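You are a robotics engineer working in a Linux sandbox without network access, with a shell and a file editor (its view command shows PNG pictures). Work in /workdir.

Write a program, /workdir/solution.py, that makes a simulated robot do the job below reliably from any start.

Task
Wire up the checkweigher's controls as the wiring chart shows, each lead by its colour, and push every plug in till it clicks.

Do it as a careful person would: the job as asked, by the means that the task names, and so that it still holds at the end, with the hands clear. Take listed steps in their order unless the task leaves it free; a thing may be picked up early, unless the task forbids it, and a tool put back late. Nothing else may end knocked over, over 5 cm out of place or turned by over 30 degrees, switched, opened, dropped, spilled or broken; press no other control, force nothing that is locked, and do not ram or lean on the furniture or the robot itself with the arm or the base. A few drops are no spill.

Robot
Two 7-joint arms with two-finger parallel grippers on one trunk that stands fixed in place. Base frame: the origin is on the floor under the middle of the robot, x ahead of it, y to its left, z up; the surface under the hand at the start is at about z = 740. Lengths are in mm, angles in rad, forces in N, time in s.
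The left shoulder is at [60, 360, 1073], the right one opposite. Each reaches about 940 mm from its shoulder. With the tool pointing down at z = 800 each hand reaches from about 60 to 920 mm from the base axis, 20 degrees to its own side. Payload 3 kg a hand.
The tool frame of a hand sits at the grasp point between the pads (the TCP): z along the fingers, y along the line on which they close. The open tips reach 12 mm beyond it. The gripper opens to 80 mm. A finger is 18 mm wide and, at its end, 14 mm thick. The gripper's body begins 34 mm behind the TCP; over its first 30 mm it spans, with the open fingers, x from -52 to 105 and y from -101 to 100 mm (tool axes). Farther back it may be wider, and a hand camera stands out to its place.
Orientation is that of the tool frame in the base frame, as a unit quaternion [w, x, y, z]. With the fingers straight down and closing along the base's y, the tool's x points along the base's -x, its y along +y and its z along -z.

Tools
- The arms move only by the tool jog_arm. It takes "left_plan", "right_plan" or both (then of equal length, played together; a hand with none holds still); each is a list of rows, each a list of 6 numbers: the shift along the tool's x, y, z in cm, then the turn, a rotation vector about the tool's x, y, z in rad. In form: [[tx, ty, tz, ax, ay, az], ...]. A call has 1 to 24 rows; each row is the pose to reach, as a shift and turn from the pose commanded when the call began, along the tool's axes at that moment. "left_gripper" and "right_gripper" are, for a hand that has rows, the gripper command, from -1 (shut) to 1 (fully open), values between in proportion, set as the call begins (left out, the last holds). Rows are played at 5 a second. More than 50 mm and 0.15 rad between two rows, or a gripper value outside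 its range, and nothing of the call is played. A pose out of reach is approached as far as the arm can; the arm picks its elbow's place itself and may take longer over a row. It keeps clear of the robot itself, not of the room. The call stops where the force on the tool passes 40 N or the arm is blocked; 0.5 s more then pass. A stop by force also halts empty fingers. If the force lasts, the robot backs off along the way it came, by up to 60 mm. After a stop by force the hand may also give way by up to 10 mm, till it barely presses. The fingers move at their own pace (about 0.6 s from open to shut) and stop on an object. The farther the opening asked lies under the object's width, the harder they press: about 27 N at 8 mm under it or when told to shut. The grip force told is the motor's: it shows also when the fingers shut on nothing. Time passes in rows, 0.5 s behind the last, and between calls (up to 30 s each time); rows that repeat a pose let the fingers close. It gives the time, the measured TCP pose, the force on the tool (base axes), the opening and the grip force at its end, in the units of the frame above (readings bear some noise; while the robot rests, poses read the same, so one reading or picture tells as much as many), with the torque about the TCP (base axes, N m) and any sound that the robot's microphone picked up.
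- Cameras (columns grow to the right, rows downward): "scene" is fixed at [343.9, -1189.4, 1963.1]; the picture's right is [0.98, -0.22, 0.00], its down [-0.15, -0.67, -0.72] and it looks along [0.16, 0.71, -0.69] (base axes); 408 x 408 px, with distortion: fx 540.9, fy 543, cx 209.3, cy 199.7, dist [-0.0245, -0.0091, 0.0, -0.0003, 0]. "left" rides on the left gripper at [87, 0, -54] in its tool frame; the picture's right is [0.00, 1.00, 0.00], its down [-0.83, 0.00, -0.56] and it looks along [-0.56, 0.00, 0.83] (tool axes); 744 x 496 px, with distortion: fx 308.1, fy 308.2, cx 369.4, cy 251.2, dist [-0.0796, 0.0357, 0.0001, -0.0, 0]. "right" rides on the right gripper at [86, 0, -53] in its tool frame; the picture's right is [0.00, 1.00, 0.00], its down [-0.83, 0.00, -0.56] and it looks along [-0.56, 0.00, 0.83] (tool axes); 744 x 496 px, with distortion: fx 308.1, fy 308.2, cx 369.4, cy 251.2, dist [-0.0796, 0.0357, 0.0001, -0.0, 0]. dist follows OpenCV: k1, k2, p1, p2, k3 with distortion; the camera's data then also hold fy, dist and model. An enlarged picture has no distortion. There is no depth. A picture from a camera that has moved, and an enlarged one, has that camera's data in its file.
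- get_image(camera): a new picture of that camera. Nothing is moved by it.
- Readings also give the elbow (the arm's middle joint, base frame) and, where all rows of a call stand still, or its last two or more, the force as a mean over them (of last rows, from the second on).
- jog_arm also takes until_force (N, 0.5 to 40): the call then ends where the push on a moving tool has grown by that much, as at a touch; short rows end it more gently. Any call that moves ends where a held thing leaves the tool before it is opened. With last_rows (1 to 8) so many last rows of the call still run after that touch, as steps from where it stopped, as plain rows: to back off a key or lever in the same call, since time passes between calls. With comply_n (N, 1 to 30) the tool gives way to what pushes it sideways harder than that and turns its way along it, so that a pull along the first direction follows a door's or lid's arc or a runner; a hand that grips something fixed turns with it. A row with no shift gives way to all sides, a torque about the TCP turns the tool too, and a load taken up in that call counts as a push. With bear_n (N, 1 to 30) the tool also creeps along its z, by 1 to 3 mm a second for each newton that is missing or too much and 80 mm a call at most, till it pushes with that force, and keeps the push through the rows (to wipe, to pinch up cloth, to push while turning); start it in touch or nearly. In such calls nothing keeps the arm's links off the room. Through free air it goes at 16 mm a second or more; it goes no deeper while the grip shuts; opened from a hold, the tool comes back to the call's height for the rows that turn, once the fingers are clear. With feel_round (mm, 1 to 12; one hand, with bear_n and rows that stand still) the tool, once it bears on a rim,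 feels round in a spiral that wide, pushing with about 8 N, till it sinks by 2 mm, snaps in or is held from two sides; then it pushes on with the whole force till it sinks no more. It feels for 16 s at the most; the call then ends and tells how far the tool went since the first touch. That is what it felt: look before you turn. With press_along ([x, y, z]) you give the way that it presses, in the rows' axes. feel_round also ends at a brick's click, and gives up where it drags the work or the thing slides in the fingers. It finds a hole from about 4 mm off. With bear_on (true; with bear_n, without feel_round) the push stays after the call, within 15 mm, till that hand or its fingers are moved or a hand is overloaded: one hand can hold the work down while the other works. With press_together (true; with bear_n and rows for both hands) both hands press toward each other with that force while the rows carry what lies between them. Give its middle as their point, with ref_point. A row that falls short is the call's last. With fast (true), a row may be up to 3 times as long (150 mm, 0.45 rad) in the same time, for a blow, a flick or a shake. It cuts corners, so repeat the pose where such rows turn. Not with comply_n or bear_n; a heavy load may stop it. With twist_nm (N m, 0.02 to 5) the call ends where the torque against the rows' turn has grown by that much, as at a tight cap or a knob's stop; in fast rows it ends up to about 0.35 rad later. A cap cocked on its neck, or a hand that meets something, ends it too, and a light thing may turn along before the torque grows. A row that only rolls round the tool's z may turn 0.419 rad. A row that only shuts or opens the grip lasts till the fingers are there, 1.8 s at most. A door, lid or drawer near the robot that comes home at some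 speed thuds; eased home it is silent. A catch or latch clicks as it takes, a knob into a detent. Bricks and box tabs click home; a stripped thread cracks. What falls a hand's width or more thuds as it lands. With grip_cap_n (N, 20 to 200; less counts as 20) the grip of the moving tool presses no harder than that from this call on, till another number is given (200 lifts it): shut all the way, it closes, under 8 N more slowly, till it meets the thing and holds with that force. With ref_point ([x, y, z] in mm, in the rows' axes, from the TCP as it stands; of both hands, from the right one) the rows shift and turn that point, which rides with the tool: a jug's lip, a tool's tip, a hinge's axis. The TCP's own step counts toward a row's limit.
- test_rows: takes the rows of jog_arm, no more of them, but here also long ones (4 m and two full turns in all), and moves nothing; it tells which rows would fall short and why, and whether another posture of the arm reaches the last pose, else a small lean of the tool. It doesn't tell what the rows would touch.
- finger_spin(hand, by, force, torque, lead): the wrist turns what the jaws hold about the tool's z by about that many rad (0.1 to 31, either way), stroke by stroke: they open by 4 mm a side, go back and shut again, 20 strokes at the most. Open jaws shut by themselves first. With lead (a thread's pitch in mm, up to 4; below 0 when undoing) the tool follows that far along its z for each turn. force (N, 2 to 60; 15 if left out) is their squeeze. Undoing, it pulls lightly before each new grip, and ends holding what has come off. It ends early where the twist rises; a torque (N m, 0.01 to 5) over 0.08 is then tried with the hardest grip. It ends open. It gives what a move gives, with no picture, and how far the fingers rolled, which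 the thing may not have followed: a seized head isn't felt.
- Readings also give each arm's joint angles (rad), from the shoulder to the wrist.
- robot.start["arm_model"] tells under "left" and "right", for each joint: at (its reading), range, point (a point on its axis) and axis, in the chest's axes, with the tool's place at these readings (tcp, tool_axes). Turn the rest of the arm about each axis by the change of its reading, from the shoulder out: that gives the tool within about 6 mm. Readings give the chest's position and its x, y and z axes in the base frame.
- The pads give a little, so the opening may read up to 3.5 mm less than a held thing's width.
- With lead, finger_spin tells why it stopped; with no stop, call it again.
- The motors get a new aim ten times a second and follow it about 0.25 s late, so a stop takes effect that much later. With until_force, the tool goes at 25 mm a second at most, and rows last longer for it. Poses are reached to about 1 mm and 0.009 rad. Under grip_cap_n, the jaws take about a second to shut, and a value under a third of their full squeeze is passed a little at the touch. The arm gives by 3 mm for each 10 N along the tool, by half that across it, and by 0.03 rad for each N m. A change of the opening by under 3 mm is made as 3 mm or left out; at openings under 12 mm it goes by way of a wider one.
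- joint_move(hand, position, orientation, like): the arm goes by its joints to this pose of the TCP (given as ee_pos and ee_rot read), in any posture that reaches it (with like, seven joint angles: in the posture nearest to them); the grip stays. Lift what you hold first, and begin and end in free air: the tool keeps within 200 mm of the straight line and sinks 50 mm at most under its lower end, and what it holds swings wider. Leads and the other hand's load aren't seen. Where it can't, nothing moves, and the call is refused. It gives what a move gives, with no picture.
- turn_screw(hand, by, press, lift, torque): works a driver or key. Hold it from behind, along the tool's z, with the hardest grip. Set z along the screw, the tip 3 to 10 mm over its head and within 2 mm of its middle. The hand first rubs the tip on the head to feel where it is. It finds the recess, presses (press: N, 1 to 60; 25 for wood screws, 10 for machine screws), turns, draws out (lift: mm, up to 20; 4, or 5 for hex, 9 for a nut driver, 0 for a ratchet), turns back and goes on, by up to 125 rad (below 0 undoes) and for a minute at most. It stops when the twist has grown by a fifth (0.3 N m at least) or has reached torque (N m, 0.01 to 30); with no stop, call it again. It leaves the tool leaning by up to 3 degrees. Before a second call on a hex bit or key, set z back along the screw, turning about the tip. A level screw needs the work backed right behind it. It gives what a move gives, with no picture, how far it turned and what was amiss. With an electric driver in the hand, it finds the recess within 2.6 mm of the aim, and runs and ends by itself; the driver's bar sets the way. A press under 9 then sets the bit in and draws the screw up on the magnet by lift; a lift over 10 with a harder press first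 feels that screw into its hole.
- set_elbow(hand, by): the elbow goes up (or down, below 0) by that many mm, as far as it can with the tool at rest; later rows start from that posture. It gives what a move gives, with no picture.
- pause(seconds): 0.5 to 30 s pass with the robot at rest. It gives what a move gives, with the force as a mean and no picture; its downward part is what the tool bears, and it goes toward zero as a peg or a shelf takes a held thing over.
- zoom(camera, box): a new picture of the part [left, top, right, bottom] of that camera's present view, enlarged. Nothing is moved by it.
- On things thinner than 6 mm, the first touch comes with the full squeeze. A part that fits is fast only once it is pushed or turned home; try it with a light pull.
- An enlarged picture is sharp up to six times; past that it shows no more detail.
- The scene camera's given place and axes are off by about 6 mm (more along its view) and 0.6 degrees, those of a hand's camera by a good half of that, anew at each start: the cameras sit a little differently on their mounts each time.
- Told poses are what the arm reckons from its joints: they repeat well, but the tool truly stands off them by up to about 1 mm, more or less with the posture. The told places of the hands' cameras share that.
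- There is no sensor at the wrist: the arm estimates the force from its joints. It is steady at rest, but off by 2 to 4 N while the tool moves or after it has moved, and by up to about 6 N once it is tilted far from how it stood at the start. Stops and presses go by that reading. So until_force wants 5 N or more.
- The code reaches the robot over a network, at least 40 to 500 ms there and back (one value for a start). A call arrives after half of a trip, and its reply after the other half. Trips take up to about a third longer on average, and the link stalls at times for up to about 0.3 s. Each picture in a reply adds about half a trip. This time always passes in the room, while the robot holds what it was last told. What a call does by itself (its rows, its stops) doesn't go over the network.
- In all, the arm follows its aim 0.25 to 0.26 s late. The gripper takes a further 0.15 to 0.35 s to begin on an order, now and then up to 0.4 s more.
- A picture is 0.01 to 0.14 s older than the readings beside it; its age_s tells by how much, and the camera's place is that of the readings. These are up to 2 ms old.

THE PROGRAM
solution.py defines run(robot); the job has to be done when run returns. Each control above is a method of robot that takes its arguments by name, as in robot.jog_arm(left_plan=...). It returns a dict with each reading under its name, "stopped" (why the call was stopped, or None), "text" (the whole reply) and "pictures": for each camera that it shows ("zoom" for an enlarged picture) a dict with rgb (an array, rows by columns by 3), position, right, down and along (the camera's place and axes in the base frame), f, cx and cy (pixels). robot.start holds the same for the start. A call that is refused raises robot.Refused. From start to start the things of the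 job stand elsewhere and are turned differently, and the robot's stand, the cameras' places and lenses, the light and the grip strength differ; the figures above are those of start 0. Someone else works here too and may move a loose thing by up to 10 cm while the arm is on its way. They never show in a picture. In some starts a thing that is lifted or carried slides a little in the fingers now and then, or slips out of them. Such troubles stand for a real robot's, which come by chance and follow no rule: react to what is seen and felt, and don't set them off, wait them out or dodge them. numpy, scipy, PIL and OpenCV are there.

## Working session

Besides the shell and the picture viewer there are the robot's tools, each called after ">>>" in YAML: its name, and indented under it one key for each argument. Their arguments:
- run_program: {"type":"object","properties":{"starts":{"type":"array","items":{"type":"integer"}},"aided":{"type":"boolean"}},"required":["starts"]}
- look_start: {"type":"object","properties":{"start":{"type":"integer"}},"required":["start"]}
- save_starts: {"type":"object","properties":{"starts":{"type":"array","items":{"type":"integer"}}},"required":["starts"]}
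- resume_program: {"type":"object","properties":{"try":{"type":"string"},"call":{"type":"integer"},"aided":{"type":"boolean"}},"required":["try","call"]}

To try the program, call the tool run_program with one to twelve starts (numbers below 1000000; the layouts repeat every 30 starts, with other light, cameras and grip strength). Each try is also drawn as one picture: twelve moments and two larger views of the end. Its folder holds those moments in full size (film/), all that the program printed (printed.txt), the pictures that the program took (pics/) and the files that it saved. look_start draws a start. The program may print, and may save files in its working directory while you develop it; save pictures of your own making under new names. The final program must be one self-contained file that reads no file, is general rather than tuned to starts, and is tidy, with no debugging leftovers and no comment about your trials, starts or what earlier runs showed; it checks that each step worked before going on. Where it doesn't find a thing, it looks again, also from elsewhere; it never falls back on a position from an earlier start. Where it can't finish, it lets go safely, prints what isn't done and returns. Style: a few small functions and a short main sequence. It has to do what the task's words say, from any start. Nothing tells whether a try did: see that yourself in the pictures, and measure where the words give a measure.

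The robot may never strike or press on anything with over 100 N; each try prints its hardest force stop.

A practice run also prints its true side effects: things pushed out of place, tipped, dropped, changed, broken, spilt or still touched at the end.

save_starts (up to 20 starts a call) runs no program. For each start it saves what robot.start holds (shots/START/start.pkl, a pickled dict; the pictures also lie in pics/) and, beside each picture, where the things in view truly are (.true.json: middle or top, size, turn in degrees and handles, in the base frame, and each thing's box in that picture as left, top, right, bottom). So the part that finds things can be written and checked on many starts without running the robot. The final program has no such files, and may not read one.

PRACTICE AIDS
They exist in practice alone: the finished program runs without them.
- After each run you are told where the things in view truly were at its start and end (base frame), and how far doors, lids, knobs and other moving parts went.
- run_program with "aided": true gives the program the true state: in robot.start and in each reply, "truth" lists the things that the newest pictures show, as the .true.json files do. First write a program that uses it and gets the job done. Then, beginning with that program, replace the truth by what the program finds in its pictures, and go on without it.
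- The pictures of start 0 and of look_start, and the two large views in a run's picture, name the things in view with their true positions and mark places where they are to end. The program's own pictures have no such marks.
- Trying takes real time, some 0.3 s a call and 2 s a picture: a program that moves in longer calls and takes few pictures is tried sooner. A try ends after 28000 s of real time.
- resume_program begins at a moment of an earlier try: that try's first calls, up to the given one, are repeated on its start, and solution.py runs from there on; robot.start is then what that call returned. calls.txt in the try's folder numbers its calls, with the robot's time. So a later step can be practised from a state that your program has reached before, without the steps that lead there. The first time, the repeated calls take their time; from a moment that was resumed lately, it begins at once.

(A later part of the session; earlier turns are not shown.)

```bash
cd /workdir; cat dev/p3.py; cat dev/rec.py
```

```text
# ---------------------------------------------------------------- the arms

class Arm:
    """One arm: the pose it was told (aim), what it last read, and its own calibration against the rail."""

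    def __init__(self, robot, side):
        self.robot, self.side, self.sign = robot, side, 1 if side == "left" else -1
        self.mount, self.rail, self.heard = np.zeros(6), None, ""
        self.note(robot.start)
        self.aim, self.aim_axes = self.start, self.start_axes = self.position, self.axes

    def note(self, reply):
        w, x, y, z = reply[self.side + "_ee_rot"]
        self.position, self.axes = np.array(reply[self.side + "_ee_pos"]), Rotation.from_quat([x, y, z, w]).as_matrix()
        self.width, self.force = reply[self.side + "_width"], np.array(reply[self.side + "_wrist_force"])
        self.heard += " ".join(line for line in reply["text"].splitlines() if line.startswith("heard"))

    def move(self, *poses, opening=None, step=40.0, rest=0, **options):
        """Goes in straight lines through the poses (position, axes); tells whether it got through unstopped."""
        path, (position, axes) = [], (self.aim, self.aim_axes)
        for goal, goal_axes in poses:
            turn = Rotation.from_matrix(axes.T @ goal_axes).as_rotvec()
            count = int(np.ceil(max(np.linalg.norm(goal - position) / step, np.linalg.norm(turn) / 0.13) - 1e-3))
            path += [(position + (goal - position) * k / count, axes @ Rotation.from_rotvec(turn * k / count).as_matrix())
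                     for k in range(1, count + 1)]
            position, axes = goal, goal_axes
        path += [(position, axes)] * max(rest, not path)
        if opening is not None:
            options[self.side + "_gripper"] = opening / 40 - 1
        for first in range(0, len(path), 24):
            part = path[first:first + 24]
            options[self.side + "_plan"] = [
                np.r_[(p - self.aim) @ self.aim_axes / 10, Rotation.from_matrix(self.aim_axes.T @ a).as_rotvec()].tolist()
                for p, a in part]
            reply = self.robot.jog_arm(**options)
            self.note(reply)
            if reply["stopped"] or "out of reach" in reply["text"] or np.linalg.norm(self.position - part[-1][0]) > 15:
                self.aim, self.aim_axes = self.position, self.axes
                return False
            self.aim, self.aim_axes = part[-1]
        return True

    def shift(self, by, **options):
        return self.move((self.aim + by, self.aim_axes), **options)

    def rise_to(self, height, **options):
        return self.shift(max(height - self.aim[2], 0) * UP, **options)

    def travel(self, position, axes):
        """Brings the empty hand to rest at a pose in free air, by way of its parking place if the joints run out."""
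        if not self.move((position, axes), opening=80, rest=3):
            self.park()
            self.move((position, axes), rest=3)

    def park(self):
        """Takes the hand back to its own side, and unwinds the wrist if that is at its limits."""
        place = np.array([480.0, 480.0 * self.sign, TABLE_Z + 280])
        if not (self.rise_to(TABLE_Z + 150) and self.move((place, tool_axes(0, 0)))):
            self.move((np.array([450.0, self.aim[1], TABLE_Z + 200]), tool_axes(0, LEAN)))
            self.note(self.robot.joint_move(hand=self.side, position=place.tolist(), orientation=[0, 0, 1, 0],
                                            like=list(self.robot.start[self.side + "_joint angles"])))
            self.aim, self.aim_axes = self.position, self.axes

    def grip(self, opening):
        self.move(opening=opening, rest=2)

    def holds(self):
        return 12 < self.width < 15.5

    def let_go(self, opening=25):
        """Opens the fingers and draws them out along their own length, so that they hook no cable."""
        self.grip(opening)
        self.shift(-85 * self.aim_axes[:, 2], step=20)

    def look(self):
        return View(self.robot.get_image(camera=self.side)["pictures"][self.side], self.mount)

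    def zoom(self, point, radius):
        """An enlarged view of what lies within radius (mm) of a point."""
        view = View(self.robot.start["pictures"][self.side], self.mount)
        as_at_start = self.start + self.start_axes @ ((point - self.position) @ self.axes)
        half = np.clip(radius * view.focal[0] / ((as_at_start - view.eye) @ view.axes[:, 2]), 55, 150)
        middle = np.clip(view.project(as_at_start), half, np.array(view.rgb.shape[1::-1]) - half)
        box = np.r_[middle - half, middle + half].astype(int).tolist()
        return View(self.robot.zoom(camera=self.side, box=box)["pictures"]["zoom"], self.mount)


class Arms:
    """Both arms. One works at a time, while the other waits at its side."""

    def __init__(self, robot):
        self.left, self.right = Arm(robot, "left"), Arm(robot, "right")
        self.working = self.right

    def for_work_at(self, y):
        if y * self.working.sign < -25:
            self.working.park()
            self.working = self.left if y > 0 else self.right
        return self.working


def locate_rail(arm):
    for left, height in [(60, 170), (-60, 200), (200, 200), (60, 120)]:
        arm.travel(np.array([500.0, left, TABLE_Z + height]), tool_axes(0, 18))
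        rail = find_rail(arm.look())
        if rail:
            return rail
    return None


def calibrate(arm, rail):
    """Looks at this arm's half of the rail from several sides, and fits rail and camera to what it sees."""
    inner, outer = (40, 230) if arm.side == "left" else (-60, -270)
    pictures = []
    for offset, allowed in ((0, 0.4), (-30, 1.0)):
        for left, ahead, up, yaw, lean in [(inner, -70, 90, 35, 5), (inner, -90, 50, 0, LEAN),
                                           (outer, -90, 50, 0, LEAN), (outer, -70, 90, -35, 5)]:
            arm.travel(rail.point(ahead, left + offset * arm.sign, up), tool_axes(rail.yaw + yaw * arm.sign, lean))
            pictures.append(arm.look().picture)
        arm.rail, arm.mount, count, miss = fit_rail(pictures, rail, np.zeros(6))
        dbg("cal", arm.side, arm.rail.origin, arm.rail.yaw, arm.mount.round(3).tolist(), count, miss)
        if count >= 12 and miss < allowed:
            return True
    return False


def set_up(arms):
    """Finds the rail and calibrates both arms against it; tells whether that worked."""
    rail = locate_rail(arms.for_work_at(100))
    return bool(rail) and calibrate(arms.working, rail) and calibrate(arms.for_work_at(-100), arms.left.rail)


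# ---------------------------------------------------------------- picking a plug up

def closer_look(arm, *guesses):
    """Fits the outline of a plug, either way round and starting from each guess, to an enlarged picture."""
    view = arm.zoom(guesses[0].centre, 42)
    return max((fit_plug(view, Plug(guess.centre, way * guess.direction), LOOSE_LINES, 0.4, [8, 8, 9, 0, 0])
                for guess in guesses for way in (1, -1)), key=lambda fitted: fitted.score)


def find_loose(arms, colour, sockets, failures):
    """Looks, from several places if need be, for a loose plug for each socket; failures make it more choosy."""
    rail, found = arms.left.rail, []
    middle = np.mean([SOCKETS[name] for name in CHART[colour]])
    for ahead, left in [(-190, 0), (-130, 70), (-130, -70), (-260, 130), (-260, -130)]:
        arm = arms.for_work_at(rail.point(0, middle + left)[1])
        spot = arm.rail.point(ahead, middle + left, 150)
        arm.travel(np.array([max(spot[0], 440), *spot[1:]]), tool_axes(rail.yaw, 0))
        for guess in TableMap(arm.look(), arm.rail).candidates(colour)[:len(sockets) + 2]:
            if not guess.overlaps(found):
                plug = closer_look(arm, guess)
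                dbg(" seen", colour, rail.local(plug.centre)[:2], plug.yaw, guess.score, plug.score)
                if not plug.overlaps(found) and plug.score + 0.2 * guess.score > 0.43 + 0.01 * failures:
                    found.append(plug)
                if len(found) == len(sockets):
                    return found
    return found


def next_move(rail, plugs, sockets):
    """Pairs plugs and sockets so that the lead stays untwisted, and picks the pair to do first."""
    lefts = [rail.local(plug.centre)[1] for plug in plugs]
    if len(plugs) == 1:
        return plugs[0], min(sockets, key=lambda name: abs(SOCKETS[name] - lefts[0]))

    def trouble(pair):
        own, other, socket = lefts[pair[0]], lefts[1 - pair[0]], SOCKETS[pair[1]]
        return abs(socket - own) + 1000 * ((socket - other) * np.sign(own - other) < 45)

    index, name = min(zip(np.argsort(lefts), sorted(sockets, key=SOCKETS.get)), key=trouble)
    return plugs[index], name


def hand_clear(rail, positions, axes):
    """Whether the hand's body, with its TCP at these positions, stays off the devices and the plugs in them."""
    corners = np.array([(x, y, -37) for x in (-23, 23) for y in (-102, -50, 0, 50, 102)] + [(-52, -18, -48), (-52, 18, -48)])
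    ahead, _, up = np.moveaxis(rail.local(positions[..., None, :] + corners @ axes.T), -1, 0)
    return ((ahead < -44) | ((ahead < -2) & (up > 10))).all(-1)


def way_in(table, plug, colour, hanging, yaw, opening, tried):
    """The fingers' way to the plug: down at a spot free of cables, sideways into line with it, then along it.

    Cables that lie over or beside the plug are so pushed aside, not caught between the fingers.
    """
    along, across, reach = heading(yaw), heading(yaw + 90), int(opening / 2 + 15)
    grip = np.array([*(plug.centre - 2 * along)[:2], GRIP_Z])
    clutter = table.clutter(plug, colour, hanging,
                            plane_grid(plug.centre, along, np.arange(-70.0, 106), across, np.arange(-125.0, 126)))
    covered = cv2.matchTemplate(clutter.astype(np.float32), np.ones((36, 2 * reach + 1), np.float32), cv2.TM_CCORR)
    ahead, left = np.mgrid[-50:91, reach - 125:126 - reach]
    in_line = grip + ahead[..., None] * along
    spots = in_line + left[..., None] * across
    # A cable pushed away from the rail soon comes taut, so spots ahead of the plug cost more than those behind it.
    cost = 2 * np.maximum(covered - 25, 0) + np.abs(left) + np.maximum(1.1 * ahead, -0.7 * ahead)
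    # Stepping over the plug or its own cable sweeps only what hangs high, as cables do close to the rail.
    steps_over = (np.abs(left) > np.where(ahead < -25, 8, 3)) & (ahead < 40)
    cost += steps_over * (30 + 1.5 * np.maximum(-105 - table.rail.local(spots)[..., 0], 0) + np.maximum(-ahead, 0))
    cost += sum(70 * (np.linalg.norm((spots - spot)[..., :2], axis=-1) < 15) for spot in tried)
    for points in (spots, in_line):
        cost[table.rail.local(points)[..., 0] > max(-60, table.rail.local(grip)[0] + 3)] = np.inf
        cost[~hand_clear(table.rail, points, tool_axes(yaw, LEAN))] = np.inf
    best = np.unravel_index(cost.argmin(), cost.shape)
    dbg("  entry", ahead[best], left[best], "covered", covered[50, 125 - reach], "->", covered[best])
    low = (2 if ahead[best] > 0 else 5) * UP
    level = 17 * UP if steps_over[best] else low
    return [spots[best] + level, in_line[best] + level, in_line[best] + low, grip + low, grip]


def pick(arm, plug, colour, hanging, tried):
    """Takes the plug by its body and lifts it; tells whether it is in the fingers. Notes failed ways in tried."""
    yaw, aside = np.clip(plug.yaw, -60, 60), (0, 25, -25)[len(tried) % 3]
    arm.travel(plug.centre + 15 * heading(yaw) + aside * heading(yaw + 90) + 130 * UP, tool_axes(yaw, 0))
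    table = TableMap(arm.look(), arm.rail)
    plug = closer_look(arm, plug, *[p for p in table.candidates(colour) if np.linalg.norm(p.centre - plug.centre) < 14])
    dbg("  close", arm.rail.local(plug.centre)[:2], plug.yaw, plug.score)
    yaws = [plug.yaw - np.sign(plug.yaw) * less for less in (0, 10, 20, 30, 40)]
    yaws = [y for y in yaws if abs(y) < 80 and hand_clear(arm.rail, plug.centre + (GRIP_Z - PLUG_Z) * UP, tool_axes(y, LEAN))]
    if plug.score < 0.28 or not yaws:
        tried.append(plug.centre)
        return False
    axes, opening = tool_axes(yaws[0], LEAN), 23 + 0.55 * abs(yaws[0] - plug.yaw)
    way = way_in(table, plug, colour, hanging, yaws[0], opening, tried)
    arm.move(*[(np.array([*way[0][:2], z]), axes) for z in (TABLE_Z + 100, TABLE_Z + 45)], opening=opening, step=25)
    if arm.move(*[(point, axes) for point in way[:-1]], step=4, until_force=7):
        arm.move((way[-1], axes), step=2, until_force=7)
    if np.linalg.norm((arm.position - way[-1])[:2]) < 5 and arm.position[2] < GRIP_Z + 11:
        arm.grip(0)
    dbg("  grasp", arm.position - way[-1], arm.width, arm.force)
    if not arm.holds():
        tried.append(way[0])
        arm.let_go(opening)
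        return False
    # Out the same way but further back, which draws the plug's nose from under any cable before it is lifted.
    low, back = arm.aim[2] + 4, -22 * heading(yaws[0])
    arm.move(*[(np.array([*point[:2], z]), axes) for point, z in
               [(way[-1], low), (way[1] + back, low), (way[0] + back, low), (way[0] + back, low + 16)]], step=8)
    arm.rise_to(CARRY_Z, step=15)
    return True


def put_down(arm, spot, socket):
    """Lays a held plug on the table near spot, a little towards its socket, and lets go."""
    if arm.width > 3:
        ahead, left, _ = arm.rail.local(spot)
        place = arm.rail.point(np.clip(ahead, -170, -95), left + np.clip(SOCKETS[socket] - left, -15, 15), -SOCKET_Z)
        axes = tool_axes(arm.rail.yaw, LEAN)
        arm.rise_to(CARRY_Z, step=15)
        arm.move((place + CARRY_Z * UP, axes), (place + (GRIP_Z + 22) * UP, axes), step=15)
        arm.move((place + (GRIP_Z + 1) * UP, axes), step=3, until_force=7)
    arm.let_go()


# ---------------------------------------------------------------- plugging in

def held_plug(arm, colour):
    """The plug in the fingers as the hand's camera sees it, or None if it is the wrong one or sits too badly."""
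    expected = Plug(arm.position + 2 * arm.rail.axes[0] - (GRIP_Z - PLUG_Z) * UP, arm.rail.axes[0])
    view = arm.zoom(expected.centre, 22)
    plug = fit_plug(view, expected, HELD_LINES, 0.16, [7, 3, 0, 8, 8])
    ahead, _, up = expected.axes @ (plug.centre - expected.centre)
    dbg("  held", expected.axes @ (plug.centre - expected.centre), plug.pitch, plug.score, arm.width, colour_of(view, plug))
    sits_well = plug.score > 0.3 and abs(ahead) < 6.5 and -3 < up < 6 and abs(plug.pitch) < 8
    return plug if sits_well and colour_of(view, plug) == colour else None


def leave_seated(arm):
    """Takes the push off a seated plug and lets go of it."""
    into = arm.rail.axes[0]
    arm.shift(((arm.position - arm.aim) @ into + 1) * into, step=5)
    arm.let_go()


def plug_in(arm, colour, name):
    """Carries the held plug to the socket and pushes it in; tells whether it clicked."""
    rail, into = arm.rail, arm.rail.axes[0]
    before = (rail.point(-56, SOCKETS[name], CARRY_Z - SOCKET_Z), tool_axes(rail.yaw, LEAN))
    for up in (0, 0, 1.5, -1.5):
        plug = arm.move(before, step=20, rest=3) and arm.holds() and held_plug(arm, colour)
        if not plug:
            return False
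        tip = (plug.centre + PIN_TIP * plug.direction - arm.position) @ arm.axes
        axes, mouth = tool_axes(rail.yaw, LEAN - plug.pitch), rail.point(0, SOCKETS[name], up)
        if not arm.move(*[(mouth - back * into - axes @ tip, axes) for back in (16, 5)], step=10, rest=2):
            return False
        arm.shift(mouth - 3.5 * into - (arm.position + arm.axes @ tip), step=3)
        arm.heard = ""
        dbg("  before", rail.local(arm.position + arm.axes @ tip) - [0, SOCKETS[name], 0], arm.force)
        for depth in (20, 4, 4):
            unstopped = arm.shift(depth * into, step=3, rest=1)
            dbg("  push", rail.local(arm.position + arm.axes @ tip) - [0, SOCKETS[name], 0], arm.force, arm.width, arm.heard)
            if "snap" in arm.heard:
                leave_seated(arm)
                return True
            if not unstopped or arm.force @ into < -28:
                break
        arm.move((mouth - 16 * into - axes @ tip, axes), step=6)
    return False


def wire_lead(arms, colour, wired):
    """Plugs in whichever ends of this lead are still loose, and adds their sockets to wired."""
    tried = []
    for _ in range(8):
        sockets = [name for name in CHART[colour] if name not in wired]
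        plugs = sockets and find_loose(arms, colour, sockets, len(tried))
        if not plugs:
            return
        plug, socket = next_move(arms.left.rail, plugs, sockets)
        arm = arms.for_work_at((plug.centre[1] + arms.left.rail.socket(socket)[1]) / 2)
        dbg(colour, socket, arm.side)
        if pick(arm, plug, colour, {COLOURS[name] for name in wired}, tried):
            spot = arm.aim
            if plug_in(arm, colour, socket):
                wired.add(socket)
                tried.clear()
            else:
                put_down(arm, spot, socket)


# ---------------------------------------------------------------- checking

def seated_plug(arm, name):
    """The plug in this socket as seen from above, or None if there is none of the right colour."""
    rail = arm.rail
    expected = Plug(rail.point(SEATED - 1, SOCKETS[name]), rail.axes[0])
    for ahead, left, up in [(-30, 0, 105), (-50, 25 * arm.sign, 90)]:
        arm.travel(rail.point(ahead, SOCKETS[name] + left, up), tool_axes(rail.yaw, 0))
        view = arm.zoom(expected.centre, 36)
        plug = fit_plug(view, expected, SEATED_LINES, 0.3, [8, 4, 5, 0, 0])
        dbg(" check", name, rail.local(plug.centre) - [SEATED, SOCKETS[name], 0], plug.yaw, plug.score, colour_of(view, plug))
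        if plug.score > 0.285 and colour_of(view, plug) == COLOURS[name]:
            return plug
    return None


def push_home(arm, plug):
    """Takes a plug that stands in a socket by its body and pushes it in; tells whether the fingers found it."""
    into, axes = arm.rail.axes[0], tool_axes(arm.rail.yaw, LEAN)
    grip = plug.centre - 3 * into + (GRIP_Z - PLUG_Z) * UP
    arm.move((grip + 55 * UP - 8 * into, axes), (grip + 22 * UP, axes), opening=25, step=20)
    if arm.move((grip, axes), step=4, until_force=8):
        arm.grip(0)
    found = arm.holds()
    if found:
        arm.shift((SEATED - arm.rail.local(plug.centre)[0] + 7) * into, step=3, rest=1)
    leave_seated(arm)
    return found


def is_home(arms, name, clicked):
    """Looks whether the socket's plug is fully in; one that stands out, or wasn't heard to click, is pushed again."""
    arm = arms.for_work_at(arms.left.rail.socket(name)[1])

    def within(plug, gap):
        return bool(plug) and arm.rail.local(plug.centre)[0] > SEATED - gap

    plug = seated_plug(arm, name)
    if clicked and within(plug, 1.2):
        return True
    return bool(plug) and push_home(arm, plug) and within(seated_plug(arm, name), 2.8)


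def wire_all(arms, wired):
    """Wires every lead, then checks every socket, and goes over it again while one is amiss."""
    for _ in range(3):
        for colour in CHART:
            wire_lead(arms, colour, wired)
        for name in sorted(SOCKETS, key=SOCKETS.get):
            if is_home(arms, name, name in wired):
                wired.add(name)
            else:
                wired.discard(name)
        if len(wired) == len(SOCKETS):
            return


def run(robot):
    arms, wired = Arms(robot), set()
    try:
        if set_up(arms):
            wire_all(arms, wired)
        else:
            print("The rail's sockets could not be located.")
        arms.working.park()
    except robot.Refused as refusal:
        print("The robot refused a move:", refusal)
        arms.working.let_go()
    for name, colour in COLOURS.items():
        if name not in wired:
            print(f"Not done: the {colour} lead is not plugged into {name}.")


_run = run
LOG, OUT = [], []


def dbg(*items):
    def text(x):
        if isinstance(x, np.ndarray): return "[" + " ".join(f"{v:.1f}" for v in x) + "]"
        if isinstance(x, (float, np.floating)): return f"{x:.2f}"
        return str(x)
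    OUT.append(" ".join([f"#{len(LOG) - 1}", *map(text, items)]))


def run(robot):
    import pickle
    LOG.append(("start", {}, robot.start))

    class Rec:
        start, Refused = robot.start, robot.Refused

        def __getattr__(self, name):
            def call(**kw):
                r = getattr(robot, name)(**kw)
                keep = dict(r)
                if r.get("pictures"):
                    keep["pictures"] = {k: dict(p, rgb=cv2.imencode(".jpg", p["rgb"], [1, 97])[1]) for k, p in r["pictures"].items()}
                LOG.append((name, dict(kw), keep))
                heard = [l for l in r["text"].splitlines() if l.startswith("heard")]
                if (heard and heard != ["heard: snap"]) or r.get("stopped") or "out of reach" in r["text"]:
                    dbg("   !", heard, (r.get("stopped") or "")[:170], "OUT OF REACH" * ("out of reach" in r["text"]))
                return r
            return call
    try:
        _run(Rec())
    finally:
        open("dbg.txt", "w").write("\n".join(OUT) + "\n")
        pickle.dump(LOG, open("log.pkl", "wb"))
```

View /workdir/start0/pics/000_left.png

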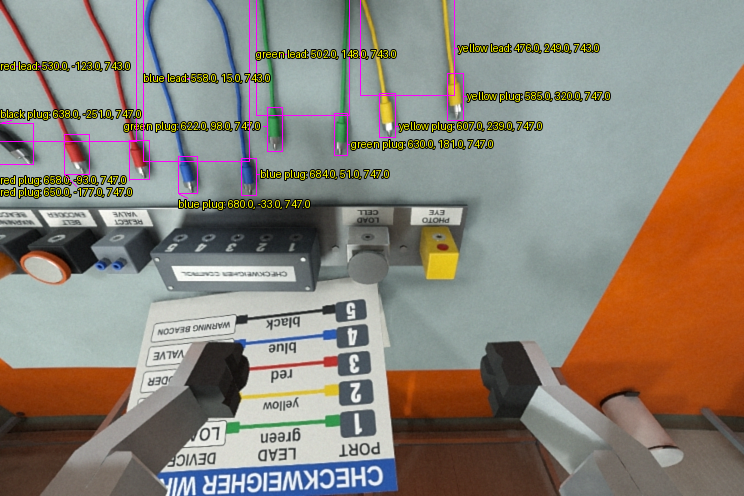

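```bash
cd /workdir; ls; ls runs | tail -30; ls shots; ls runs/014_start15 runs/014_start15/pics | head -40; cat dev/sm.py
```

```text
dev
pics
runs
shots
solution.py
start0
v
011_start16
011_start7
012_start1
012_start10
012_start11
012_start2
012_start3
012_start4
012_start5
012_start7
012_start8
012_start9
013_start4
014_start11
014_start12
014_start13
014_start14
014_start15
014_start16
014_start17
014_start18
014_start19
014_start4
014_start7
014_start8
015_start15
016_start15
017_start15
018_start12
019_start10
0
1
10
11
12
13
14
15
16
17
18
19
2
3
4
5
6
7
8
9
runs/014_start15:
calls.txt
dbg.txt
film
film.png
log.pkl
pics
printed.txt
solution.py

runs/014_start15/pics:
000_left.json
000_left.png
000_right.json
000_right.png
000_scene.json
000_scene.png
005_left.json
005_left.png
007_left.json
007_left.png
010_left.json
010_left.png
012_left.json
012_left.png
015_left.json
015_left.png
021_right.json
021_right.png
023_right.json
023_right.png
026_right.json
026_right.png
028_right.json
028_right.png
031_right.json
031_right.png
032_zoom.json
032_zoom.png
033_zoom.json
# summary of runs: python3 dev/sm.py RUN
import sys,glob,re,numpy as np
for d in sorted(glob.glob(f'/workdir/runs/{int(sys.argv[1]):03d}_*'),key=lambda d:int(d.split('start')[-1])):
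    T=open(d+'/dbg.txt').read().splitlines(); print('=====',d.split('/')[-1],T[-1].split()[0],open(d+'/printed.txt').read()[-600:])
    num=lambda t:[float(x) for x in re.findall(r'-?\d+\.?\d*',t.split(' ',1)[1].replace('port ','port_').replace('port_1','').replace('port_2','').replace('port_3','').replace('port_4','').replace('port_5',''))]
    cur=''
    for t in T:
        w=t.split(); k=w[1]; v=num(t); odd=False
        if k=='cal': odd=v[-1]>0.15
        elif k=='seen': odd=v[-1]<0.38
        elif k=='close': odd=v[-1]<0.38 or abs(v[2])>55
        elif k=='entry': odd=abs(v[0])+abs(v[1])>3 or v[-1]>40
        elif k=='grasp': odd=max(map(abs,v[:3]))>1.8 or not 12.5<v[3]<14.5 or max(map(abs,v[4:]))>6
        elif k=='held': odd=abs(v[0])>2.5 or abs(v[1])>1 or abs(v[2])>1.8 or abs(v[3])>2.5 or v[4]<0.42
        elif k=='before': odd=max(abs(v[1]),abs(v[2]))>1.2
        elif k=='push': odd='snap' not in t or v[3]<-30
        elif k=='check': odd=v[0]<-0.7 or v[0]>0.9 or v[-1]<0.33
        elif k=='!': odd=True
        else: cur=' '.join(w[1:]); continue
        if odd: print(t[:150],' <',cur if k not in('seen','check','cal') else '','>')
```

```bash
cd /workdir; tail -45 solution.py; cat dev/jt.py; for r in 015_start15 016_start15 017_start15 018_start12 019_start10; do echo == $r; cat runs/$r/printed.txt | tail -15; done
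```

```text
        for name in sorted(SOCKETS, key=SOCKETS.get):
            if is_home(arms, name, name in wired):
                wired.add(name)
            else:
                wired.discard(name)
        if len(wired) == len(SOCKETS):
            return


def run(robot):
    arms, wired = Arms(robot), set()
    try:
        if set_up(arms):
            wire_all(arms, wired)
        else:
            print("The rail's sockets could not be located.")
        arms.working.park()
    except robot.Refused as refusal:
        print("The robot refused a move:", refusal)
        arms.working.let_go()
    for name, colour in COLOURS.items():
        if name not in wired:
            print(f"Not done: the {colour} lead is not plugged into {name}.")

def run(robot):
    side = "left" if robot.start["left_ee_pos"][2] < 900 else "right"
    def show(t, r): print(t, r["time"], r[side + "_ee_pos"], r[side + "_joint angles"], r["stopped"], "out of reach" in r["text"], r[side + "_width"])
    class Rec:
        start = dict(robot.start); Refused = robot.Refused
        def __getattr__(self, name):
            def call(**kw):
                r = getattr(robot, name)(**kw); show(name, r); return r
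            return call
    arm = Arm(Rec(), side)
    print(side, arm.position, robot.start[side + "_joint angles"])
    x = round(arm.position[0])
    goal = {484: (710, 72), 507: (660, -104), 521: (660, -104)}.get(x, (760, 72))
    seat = np.array([goal[0] - 22, goal[1], 788.])
    ax = tool_axes(0, LEAN)
    yaw = np.degrees(np.arctan2(arm.axes[1, 2], arm.axes[0, 2]))
    before = seat + [-34, 0, 30]
    arm.move(((arm.position * 2 + before) / 3, tool_axes(yaw * 2 / 3, 5)), step=20)
    arm.move(((arm.position + before) / 2, tool_axes(yaw / 3, 5)), step=20)
    arm.move((before, ax), step=20)
    arm.move((seat - [16, 0, 0], ax), step=10)
import sys; sys.path.insert(0,'dev')
from lg import *
from scipy.spatial.transform import Rotation as R
def eul(q):
    w,x,y,z=q; return (R.from_matrix(R.from_quat([x,y,z,w]).as_matrix()@np.diag([-1,1,-1.])).as_euler('ZYX',degrees=True)).round(0)
l=pickle.load(open(folder(sys.argv[1])+'/log.pkl','rb'))
for i in range(int(sys.argv[2]),int(sys.argv[3])+1):
    n,kw,r=l[i]
    if n in('jog_arm','joint_move'):
        s='left' if 'left_plan' in kw or kw.get('hand')=='left' else 'right'
        print(i,s[0],n[:3],np.round(r[s+'_ee_pos']),eul(r[s+'_ee_rot']),np.round(r[s+'_joint angles'],2),np.round(r[s+'_elbow']),r[s+'_width'],[t[-95:] for t in r['text'].splitlines() if 'out of reach' in t] or '')
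== 015_start15
left [484.3 234.1 817.5] [0.152, 0.272, 0.248, 2.506, 1.847, 0.11, -2.246]
direct 0 {'stopped': None, 'text': 'every row is in reach', 'every row is in reach': ''}
mid5 1 {'stopped': None, 'text': 'every row is in reach', 'every row is in reach': ''}
mid40 1 {'stopped': None, 'text': 'every row is in reach', 'every row is in reach': ''}
both5 2 {'stopped': None, 'text': 'every row is in reach', 'every row is in reach': ''}
turnfirst 1 {'stopped': None, 'text': 'every row is in reach', 'every row is in reach': ''}
turnlast 1 {'stopped': None, 'text': 'every row is in reach', 'every row is in reach': ''}
turn,5 3 {'stopped': None, 'text': 'every row is in reach', 'every row is in reach': ''}
-30,5 3 {'stopped': None, 'text': 'every row is in reach', 'every row is in reach': ''}
30,5 3 {'stopped': None, 'text': 'every row is in reach', 'every row is in reach': ''}
== 016_start15
left [484.3 234.1 817.5] [0.152, 0.272, 0.248, 2.506, 1.847, 0.11, -2.246]
2 every row is in reach
4 every row is in reach
8 every row is in reach
12 every row is in reach
20 every row is in reach
== 017_start15
left [484.3 234.1 817.5] [0.152, 0.272, 0.248, 2.506, 1.847, 0.11, -2.246]
jog_arm 232.1 [541.3, 179.8, 818.7] [0.799, 0.387, -0.384, 2.382, 0.45, 0.34, -0.504] None False 13.3
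jog_arm 233.7 [597.7, 125.6, 818.3] [0.899, 0.553, -0.457, 2.122, 0.482, 0.471, -0.183] None False 13.3
jog_arm 235.2 [653.8, 72.0, 818.8] [1.051, 0.742, -0.527, 2.009, 0.571, 0.131, 0.154] None False 13.3
jog_arm 236.6 [672.3, 72.0, 789.0] [0.97, 0.833, -0.466, 1.916, 0.579, 0.119, 0.141] None False 13.3
== 018_start12
right [ 506.6 -275.7  818.2] [0.541, 0.291, -0.227, 2.489, 1.85, 0.192, -2.107]
jog_arm 457.4 [538.7, -219.3, 818.1] [0.976, 0.415, -0.6, 2.41, 0.681, 0.368, -0.625] None False 13.3
jog_arm 459.1 [571.3, -162.7, 818.1] [1.058, 0.532, -0.628, 2.241, 0.667, 0.457, -0.297] None False 13.3
jog_arm 460.9 [604.6, -105.2, 818.6] [1.147, 0.661, -0.562, 2.187, 0.843, 0.061, -0.086] None False 13.3
jog_arm 462.7 [622.2, -104.9, 788.7] [1.049, 0.752, -0.475, 2.093, 0.909, 0.031, -0.155] None False 13.3
== 019_start10
left [582.8 251.9 817.9] [0.124, 0.562, -0.187, 2.11, -1.869, -0.375, 1.307]
jog_arm 256.7 [600.3, 226.1, 817.1] [0.496, 0.726, -0.478, 1.789, -2.288, -0.572, 2.066] None True 13.5
jog_arm 257.8 [600.5, 224.2, 817.3] [0.504, 0.728, -0.483, 1.787, -2.285, -0.571, 2.079] None True 13.5
jog_arm 259.1 [608.9, 210.2, 815.8] [0.565, 0.752, -0.536, 1.778, -2.21, -0.56, 2.091] None True 13.5
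jog_arm 260.3 [615.0, 201.5, 813.6] [0.607, 0.77, -0.574, 1.777, -2.147, -0.552, 2.093] None True 13.5
```

```bash
cd /workdir; python3 dev/sm.py 14 | cut -c1-190 | head -150
```

```text
===== 014_start4 #270 
#156   entry 40 27 covered 153.12 -> 20.09  < red port 3 right >
#160   grasp [0.5 0.0 0.1] 0.00 [1.2 0.3 0.0]  < red port 3 right >
#169   entry 20 0 covered 325.17 -> 24.29  < red port 3 right >
#189   entry 40 -9 covered 166.42 -> 24.28  < red belt encoder right >
#245    ! []  OUT OF REACH  < black port 5 right >
#246    ! []  OUT OF REACH  < black port 5 right >
===== 014_start7 #266 
#133   entry 0 22 covered 130.36 -> 23.80  < yellow port 2 left >
#137   grasp [-0.2 -0.6 0.3] 0.00 [-1.0 -1.0 0.3]  < yellow port 2 left >
#153   held [-0.6 -0.6 -1.3] 2.87 0.55 13.30 yellow  < yellow port 2 left >
#226  seen black [-129.6 -238.4] 22.37 0.44 0.31  <  >
#230   entry -31 0 covered 260.50 -> 20.19  < black port 5 right >
#260  check port 1 [-1.0 0.0 0.0] -0.08 0.46 green  <  >
===== 014_start8 #272 
#22 cal right [709.3 31.0 779.7] 0.08 [0.443, -0.724, 0.388, 0.0, -0.004, -0.006] 20 0.24  <  >
#133   entry -35 0 covered 167.00 -> 24.80  < yellow port 2 left >
#156   entry 40 -15 covered 165.44 -> 4.21  < red port 3 right >
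#164   held [-5.1 -0.1 -0.2] 0.11 0.43 13.50 red  < red port 3 right >
#176   entry 40 9 covered 150.61 -> 13.15  < red belt encoder right >
#184   held [-3.4 -0.1 -0.3] -9.42 0.31 13.50 red  < red belt encoder right >
#236   entry -14 0 covered 289.84 -> 22.75  < black port 5 right >
#254  check belt encoder [1.0 -0.5 0.0] -0.32 0.47 red  <  >
#256  check reject valve [-1.0 -1.1 0.0] 0.33 0.40 blue  <  >
===== 014_start11 #255 
#22 cal right [660.8 -18.3 779.7] -0.04 [-1.727, 0.719, 4.516, -0.005, 0.002, -0.001] 20 0.18  <  >
#37   held [0.4 1.9 0.1] 0.23 0.63 13.60 blue  < blue reject valve right >
#57   held [0.6 1.8 0.0] 2.50 0.63 13.40 blue  < blue port 4 right >
#164   held [-1.0 1.9 1.8] -4.37 0.60 13.60 red  < red port 3 right >
#184   held [0.9 1.7 -0.1] 0.22 0.62 13.40 red  < red belt encoder right >
#199   entry 0 19 covered 155.60 -> 10.31  < black port 5 right >
#207   held [1.5 1.7 -0.0] 0.69 0.54 13.60 black  < black port 5 right >
#219   entry 7 -25 covered 179.97 -> 17.94  < black warning beacon right >
#227   held [1.9 1.7 -0.1] 0.77 0.57 13.40 black  < black warning beacon right >
===== 014_start12 #257 
#29   entry 17 1 covered 136.86 -> 23.48  < blue reject valve right >
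#57   held [0.3 1.4 0.2] 0.19 0.61 13.30 blue  < blue port 4 right >
#133   entry -26 6 covered 139.70 -> 19.50  < yellow port 2 left >
#156   entry -37 -8 covered 153.06 -> 23.38  < red belt encoder right >
#217   entry -5 0 covered 158.92 -> 21.84  < black port 5 right >
#232    ! []  OUT OF REACH  < black port 5 right >
#233    ! []  OUT OF REACH  < black port 5 right >
===== 014_start13 #262 
#37   held [0.1 1.1 0.1] 0.47 0.60 13.40 blue  < blue reject valve right >
#133   entry -27 6 covered 140.22 -> 24.69  < yellow port 2 left >
#164   held [-0.5 1.1 -0.2] 0.52 0.58 13.30 red  < red belt encoder right >
#176   entry 0 -12 covered 159.68 -> 13.16  < red port 3 right >
#180   grasp [0.6 0.2 2.2] 13.10 [-1.2 -0.7 3.8]  < red port 3 right >
#184   held [-1.6 1.0 -2.5] 0.86 0.54 13.10 red  < red port 3 right >
#237  check reject valve [-2.9 0.7 0.0] -2.37 0.42 blue  <  >
#246  check reject valve [-1.6 0.1 0.0] -1.13 0.44 blue  <  >
===== 014_start14 #264 
#133   entry -26 7 covered 147.03 -> 19.76  < yellow port 2 left >
#156   entry 22 -2 covered 387.80 -> 24.95  < red port 3 right >
#159    ! [] stopped in row 1 (right hand): the force on the tool changed by as much as was asked; the commanded pose now lies on the row's line, as f  < red port 3 right >
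#164   held [-5.6 -0.4 -0.3] 0.27 0.54 13.20 red  < red port 3 right >
#176   entry 40 26 covered 197.73 -> 24.58  < red belt encoder right >
#178    ! [] stopped in row 6 (right hand): the force on the tool changed by as much as was asked; the commanded pose now lies on the row's line, as f  < red belt encoder right >
#178   grasp [48.5 -7.2 14.1] 23.20 [-0.1 2.4 3.3]  < red belt encoder right >
#186   entry 40 42 covered 164.65 -> -0.00  < red belt encoder right >
#195   held [3.2 -0.4 -0.3] -0.30 0.60 13.50 red  < red belt encoder right >
#208   entry -16 0 covered 149.68 -> 24.43  < black port 5 right >
#211    ! [] stopped in row 3 (right hand): the force on the tool changed by as much as was asked; the commanded pose now lies on the row's line, as f  < black port 5 right >
#212   grasp [0.1 0.1 2.0] 13.20 [0.5 1.5 2.0]  < black port 5 right >
#216   held [0.4 -0.4 -2.7] 0.55 0.51 13.20 black  < black port 5 right >
#228   entry -26 -7 covered 175.62 -> 18.76  < black warning beacon right >
#236   held [2.6 -0.4 -0.9] 0.49 0.55 13.20 black  < black warning beacon right >
===== 014_start15 #284 
#37   held [-0.2 1.4 0.7] -0.31 0.61 13.50 blue  < blue reject valve right >
#142    ! []  OUT OF REACH  < yellow port 2 left >
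#143    ! []  OUT OF REACH  < yellow port 2 left >
#145    ! [] stopped in row 7 (left hand): the force on the tool changed by as much as was asked; the commanded pose now lies on the row's line, as fa  < yellow port 2 left >
#153   entry -17 0 covered 154.25 -> 19.22  < yellow port 2 left >
#176   entry 18 -3 covered 146.26 -> 23.32  < red port 3 right >
#184   held [-4.7 1.2 -1.1] 0.26 0.54 13.30 red  < red port 3 right >
#196   entry 40 20 covered 205.99 -> 24.42  < red belt encoder right >
#198    ! [] stopped in row 14 (right hand): the force on the tool changed by as much as was asked; the commanded pose now lies on the row's line, as   < red belt encoder right >
#198   grasp [26.3 -27.1 5.0] 22.70 [0.1 2.6 3.5]  < red belt encoder right >
#206   close [-184.0 -128.7] -58.14 0.58  < red belt encoder right >
#206   entry 40 43 covered 195.43 -> -0.00  < red belt encoder right >
#215   held [0.8 1.1 2.0] 0.51 0.62 13.50 red  < red belt encoder right >
#236   held [1.3 1.1 1.4] -0.39 0.57 13.30 black  < black warning beacon right >
===== 014_start16 #273 
#12 cal left [760.0 128.5 779.7] -0.01 [1.52, -2.687, -2.747, -0.005, 0.002, 0.003] 21 0.18  <  >
#92   entry -24 0 covered 352.63 -> 24.27  < green load cell left >
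#133   entry -26 6 covered 141.03 -> 17.13  < yellow port 2 left >
#144   push [8.7 0.6 -0.3] [-30.6 3.8 7.8] 13.70 heard: snap  < yellow port 2 left >
#154   entry -42 8 covered 161.35 -> 25.17  < red port 3 left >
#157    ! [] stopped in row 3 (left hand): the force on the tool changed by as much as was asked; the commanded pose now lies on the row's line, as fa  < red port 3 left >
#158   grasp [-0.5 -0.5 3.9] 13.40 [-2.1 -1.9 4.3]  < red port 3 left >
#162   held [1.7 -0.6 -3.8] 1.14 0.52 13.40 red  < red port 3 left >
#165    ! [] stopped in row 7 (left hand): the force on the tool changed by as much as was asked; the commanded pose now lies on the row's line, as fa  < red port 3 left >
#196   entry 40 -17 covered 153.18 -> 23.18  < red belt encoder right >
#237   close [-186.3 -202.2] 58.47 0.48  < black port 5 right >
#261  check port 5 [-0.9 -0.2 0.0] 0.30 0.37 black  <  >
#265  check port 3 [-0.8 -0.1 0.0] 0.44 0.44 red  <  >
#269  check port 1 [-1.0 0.0 0.0] 0.37 0.43 green  <  >
#271  check load cell [1.3 -0.3 0.0] -0.17 0.46 green  <  >
===== 014_start17 #257 
#12 cal left [759.4 81.2 779.7] -0.17 [1.08, 1.224, 3.466, -0.0, 0.002, -0.0] 20 0.20  <  >
#37   held [0.4 1.1 0.4] 0.20 0.60 13.50 blue  < blue reject valve right >
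#59   held [-0.3 1.3 -0.3] -0.07 0.57 13.50 blue  < blue port 4 left >
#80   held [-1.3 1.4 0.5] -0.72 0.59 13.50 green  < green load cell left >
#92   entry -12 0 covered 159.16 -> 35.09  < green port 1 left >
#100   held [0.5 1.2 2.2] -5.30 0.53 13.50 green  < green port 1 left >
#121   held [0.0 1.6 -0.3] 0.39 0.60 13.50 yellow  < yellow photo eye left >
#133   entry 0 18 covered 138.89 -> 15.65  < yellow port 2 left >
#141   held [-1.1 1.3 0.5] -0.41 0.60 13.20 yellow  < yellow port 2 left >
#156   entry 2 -12 covered 150.83 -> 19.86  < red belt encoder right >
#164   held [-0.7 1.2 0.1] 1.68 0.61 13.20 red  < red belt encoder right >
#186   held [-0.0 1.3 0.5] 1.64 0.52 13.50 red  < red port 3 left >
#209   held [2.2 1.3 -0.1] 0.10 0.55 13.20 black  < black warning beacon right >
#221   entry -4 0 covered 39.07 -> 18.41  < black port 5 right >
#229   held [-0.6 1.2 -0.3] 0.90 0.50 13.50 black  < black port 5 right >
===== 014_start18 #257 
#22 cal right [760.8 130.8 779.7] 0.10 [-2.611, 0.978, -4.147, -0.005, 0.002, 0.001] 21 0.16  <  >
#133   entry -5 3 covered 72.38 -> 23.40  < yellow port 2 left >
#156   entry -7 -3 covered 91.53 -> 22.43  < red belt encoder right >
===== 014_start19 #257 
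#92   entry -22 -1 covered 108.22 -> 24.87  < green load cell left >
#133   entry -27 3 covered 142.49 -> 24.09  < yellow port 2 left >
#158   entry -3 2 covered 55.38 -> 24.91  < red port 3 left >
#221   close [-192.2 -229.3] 58.47 0.53  < black port 5 right >
```

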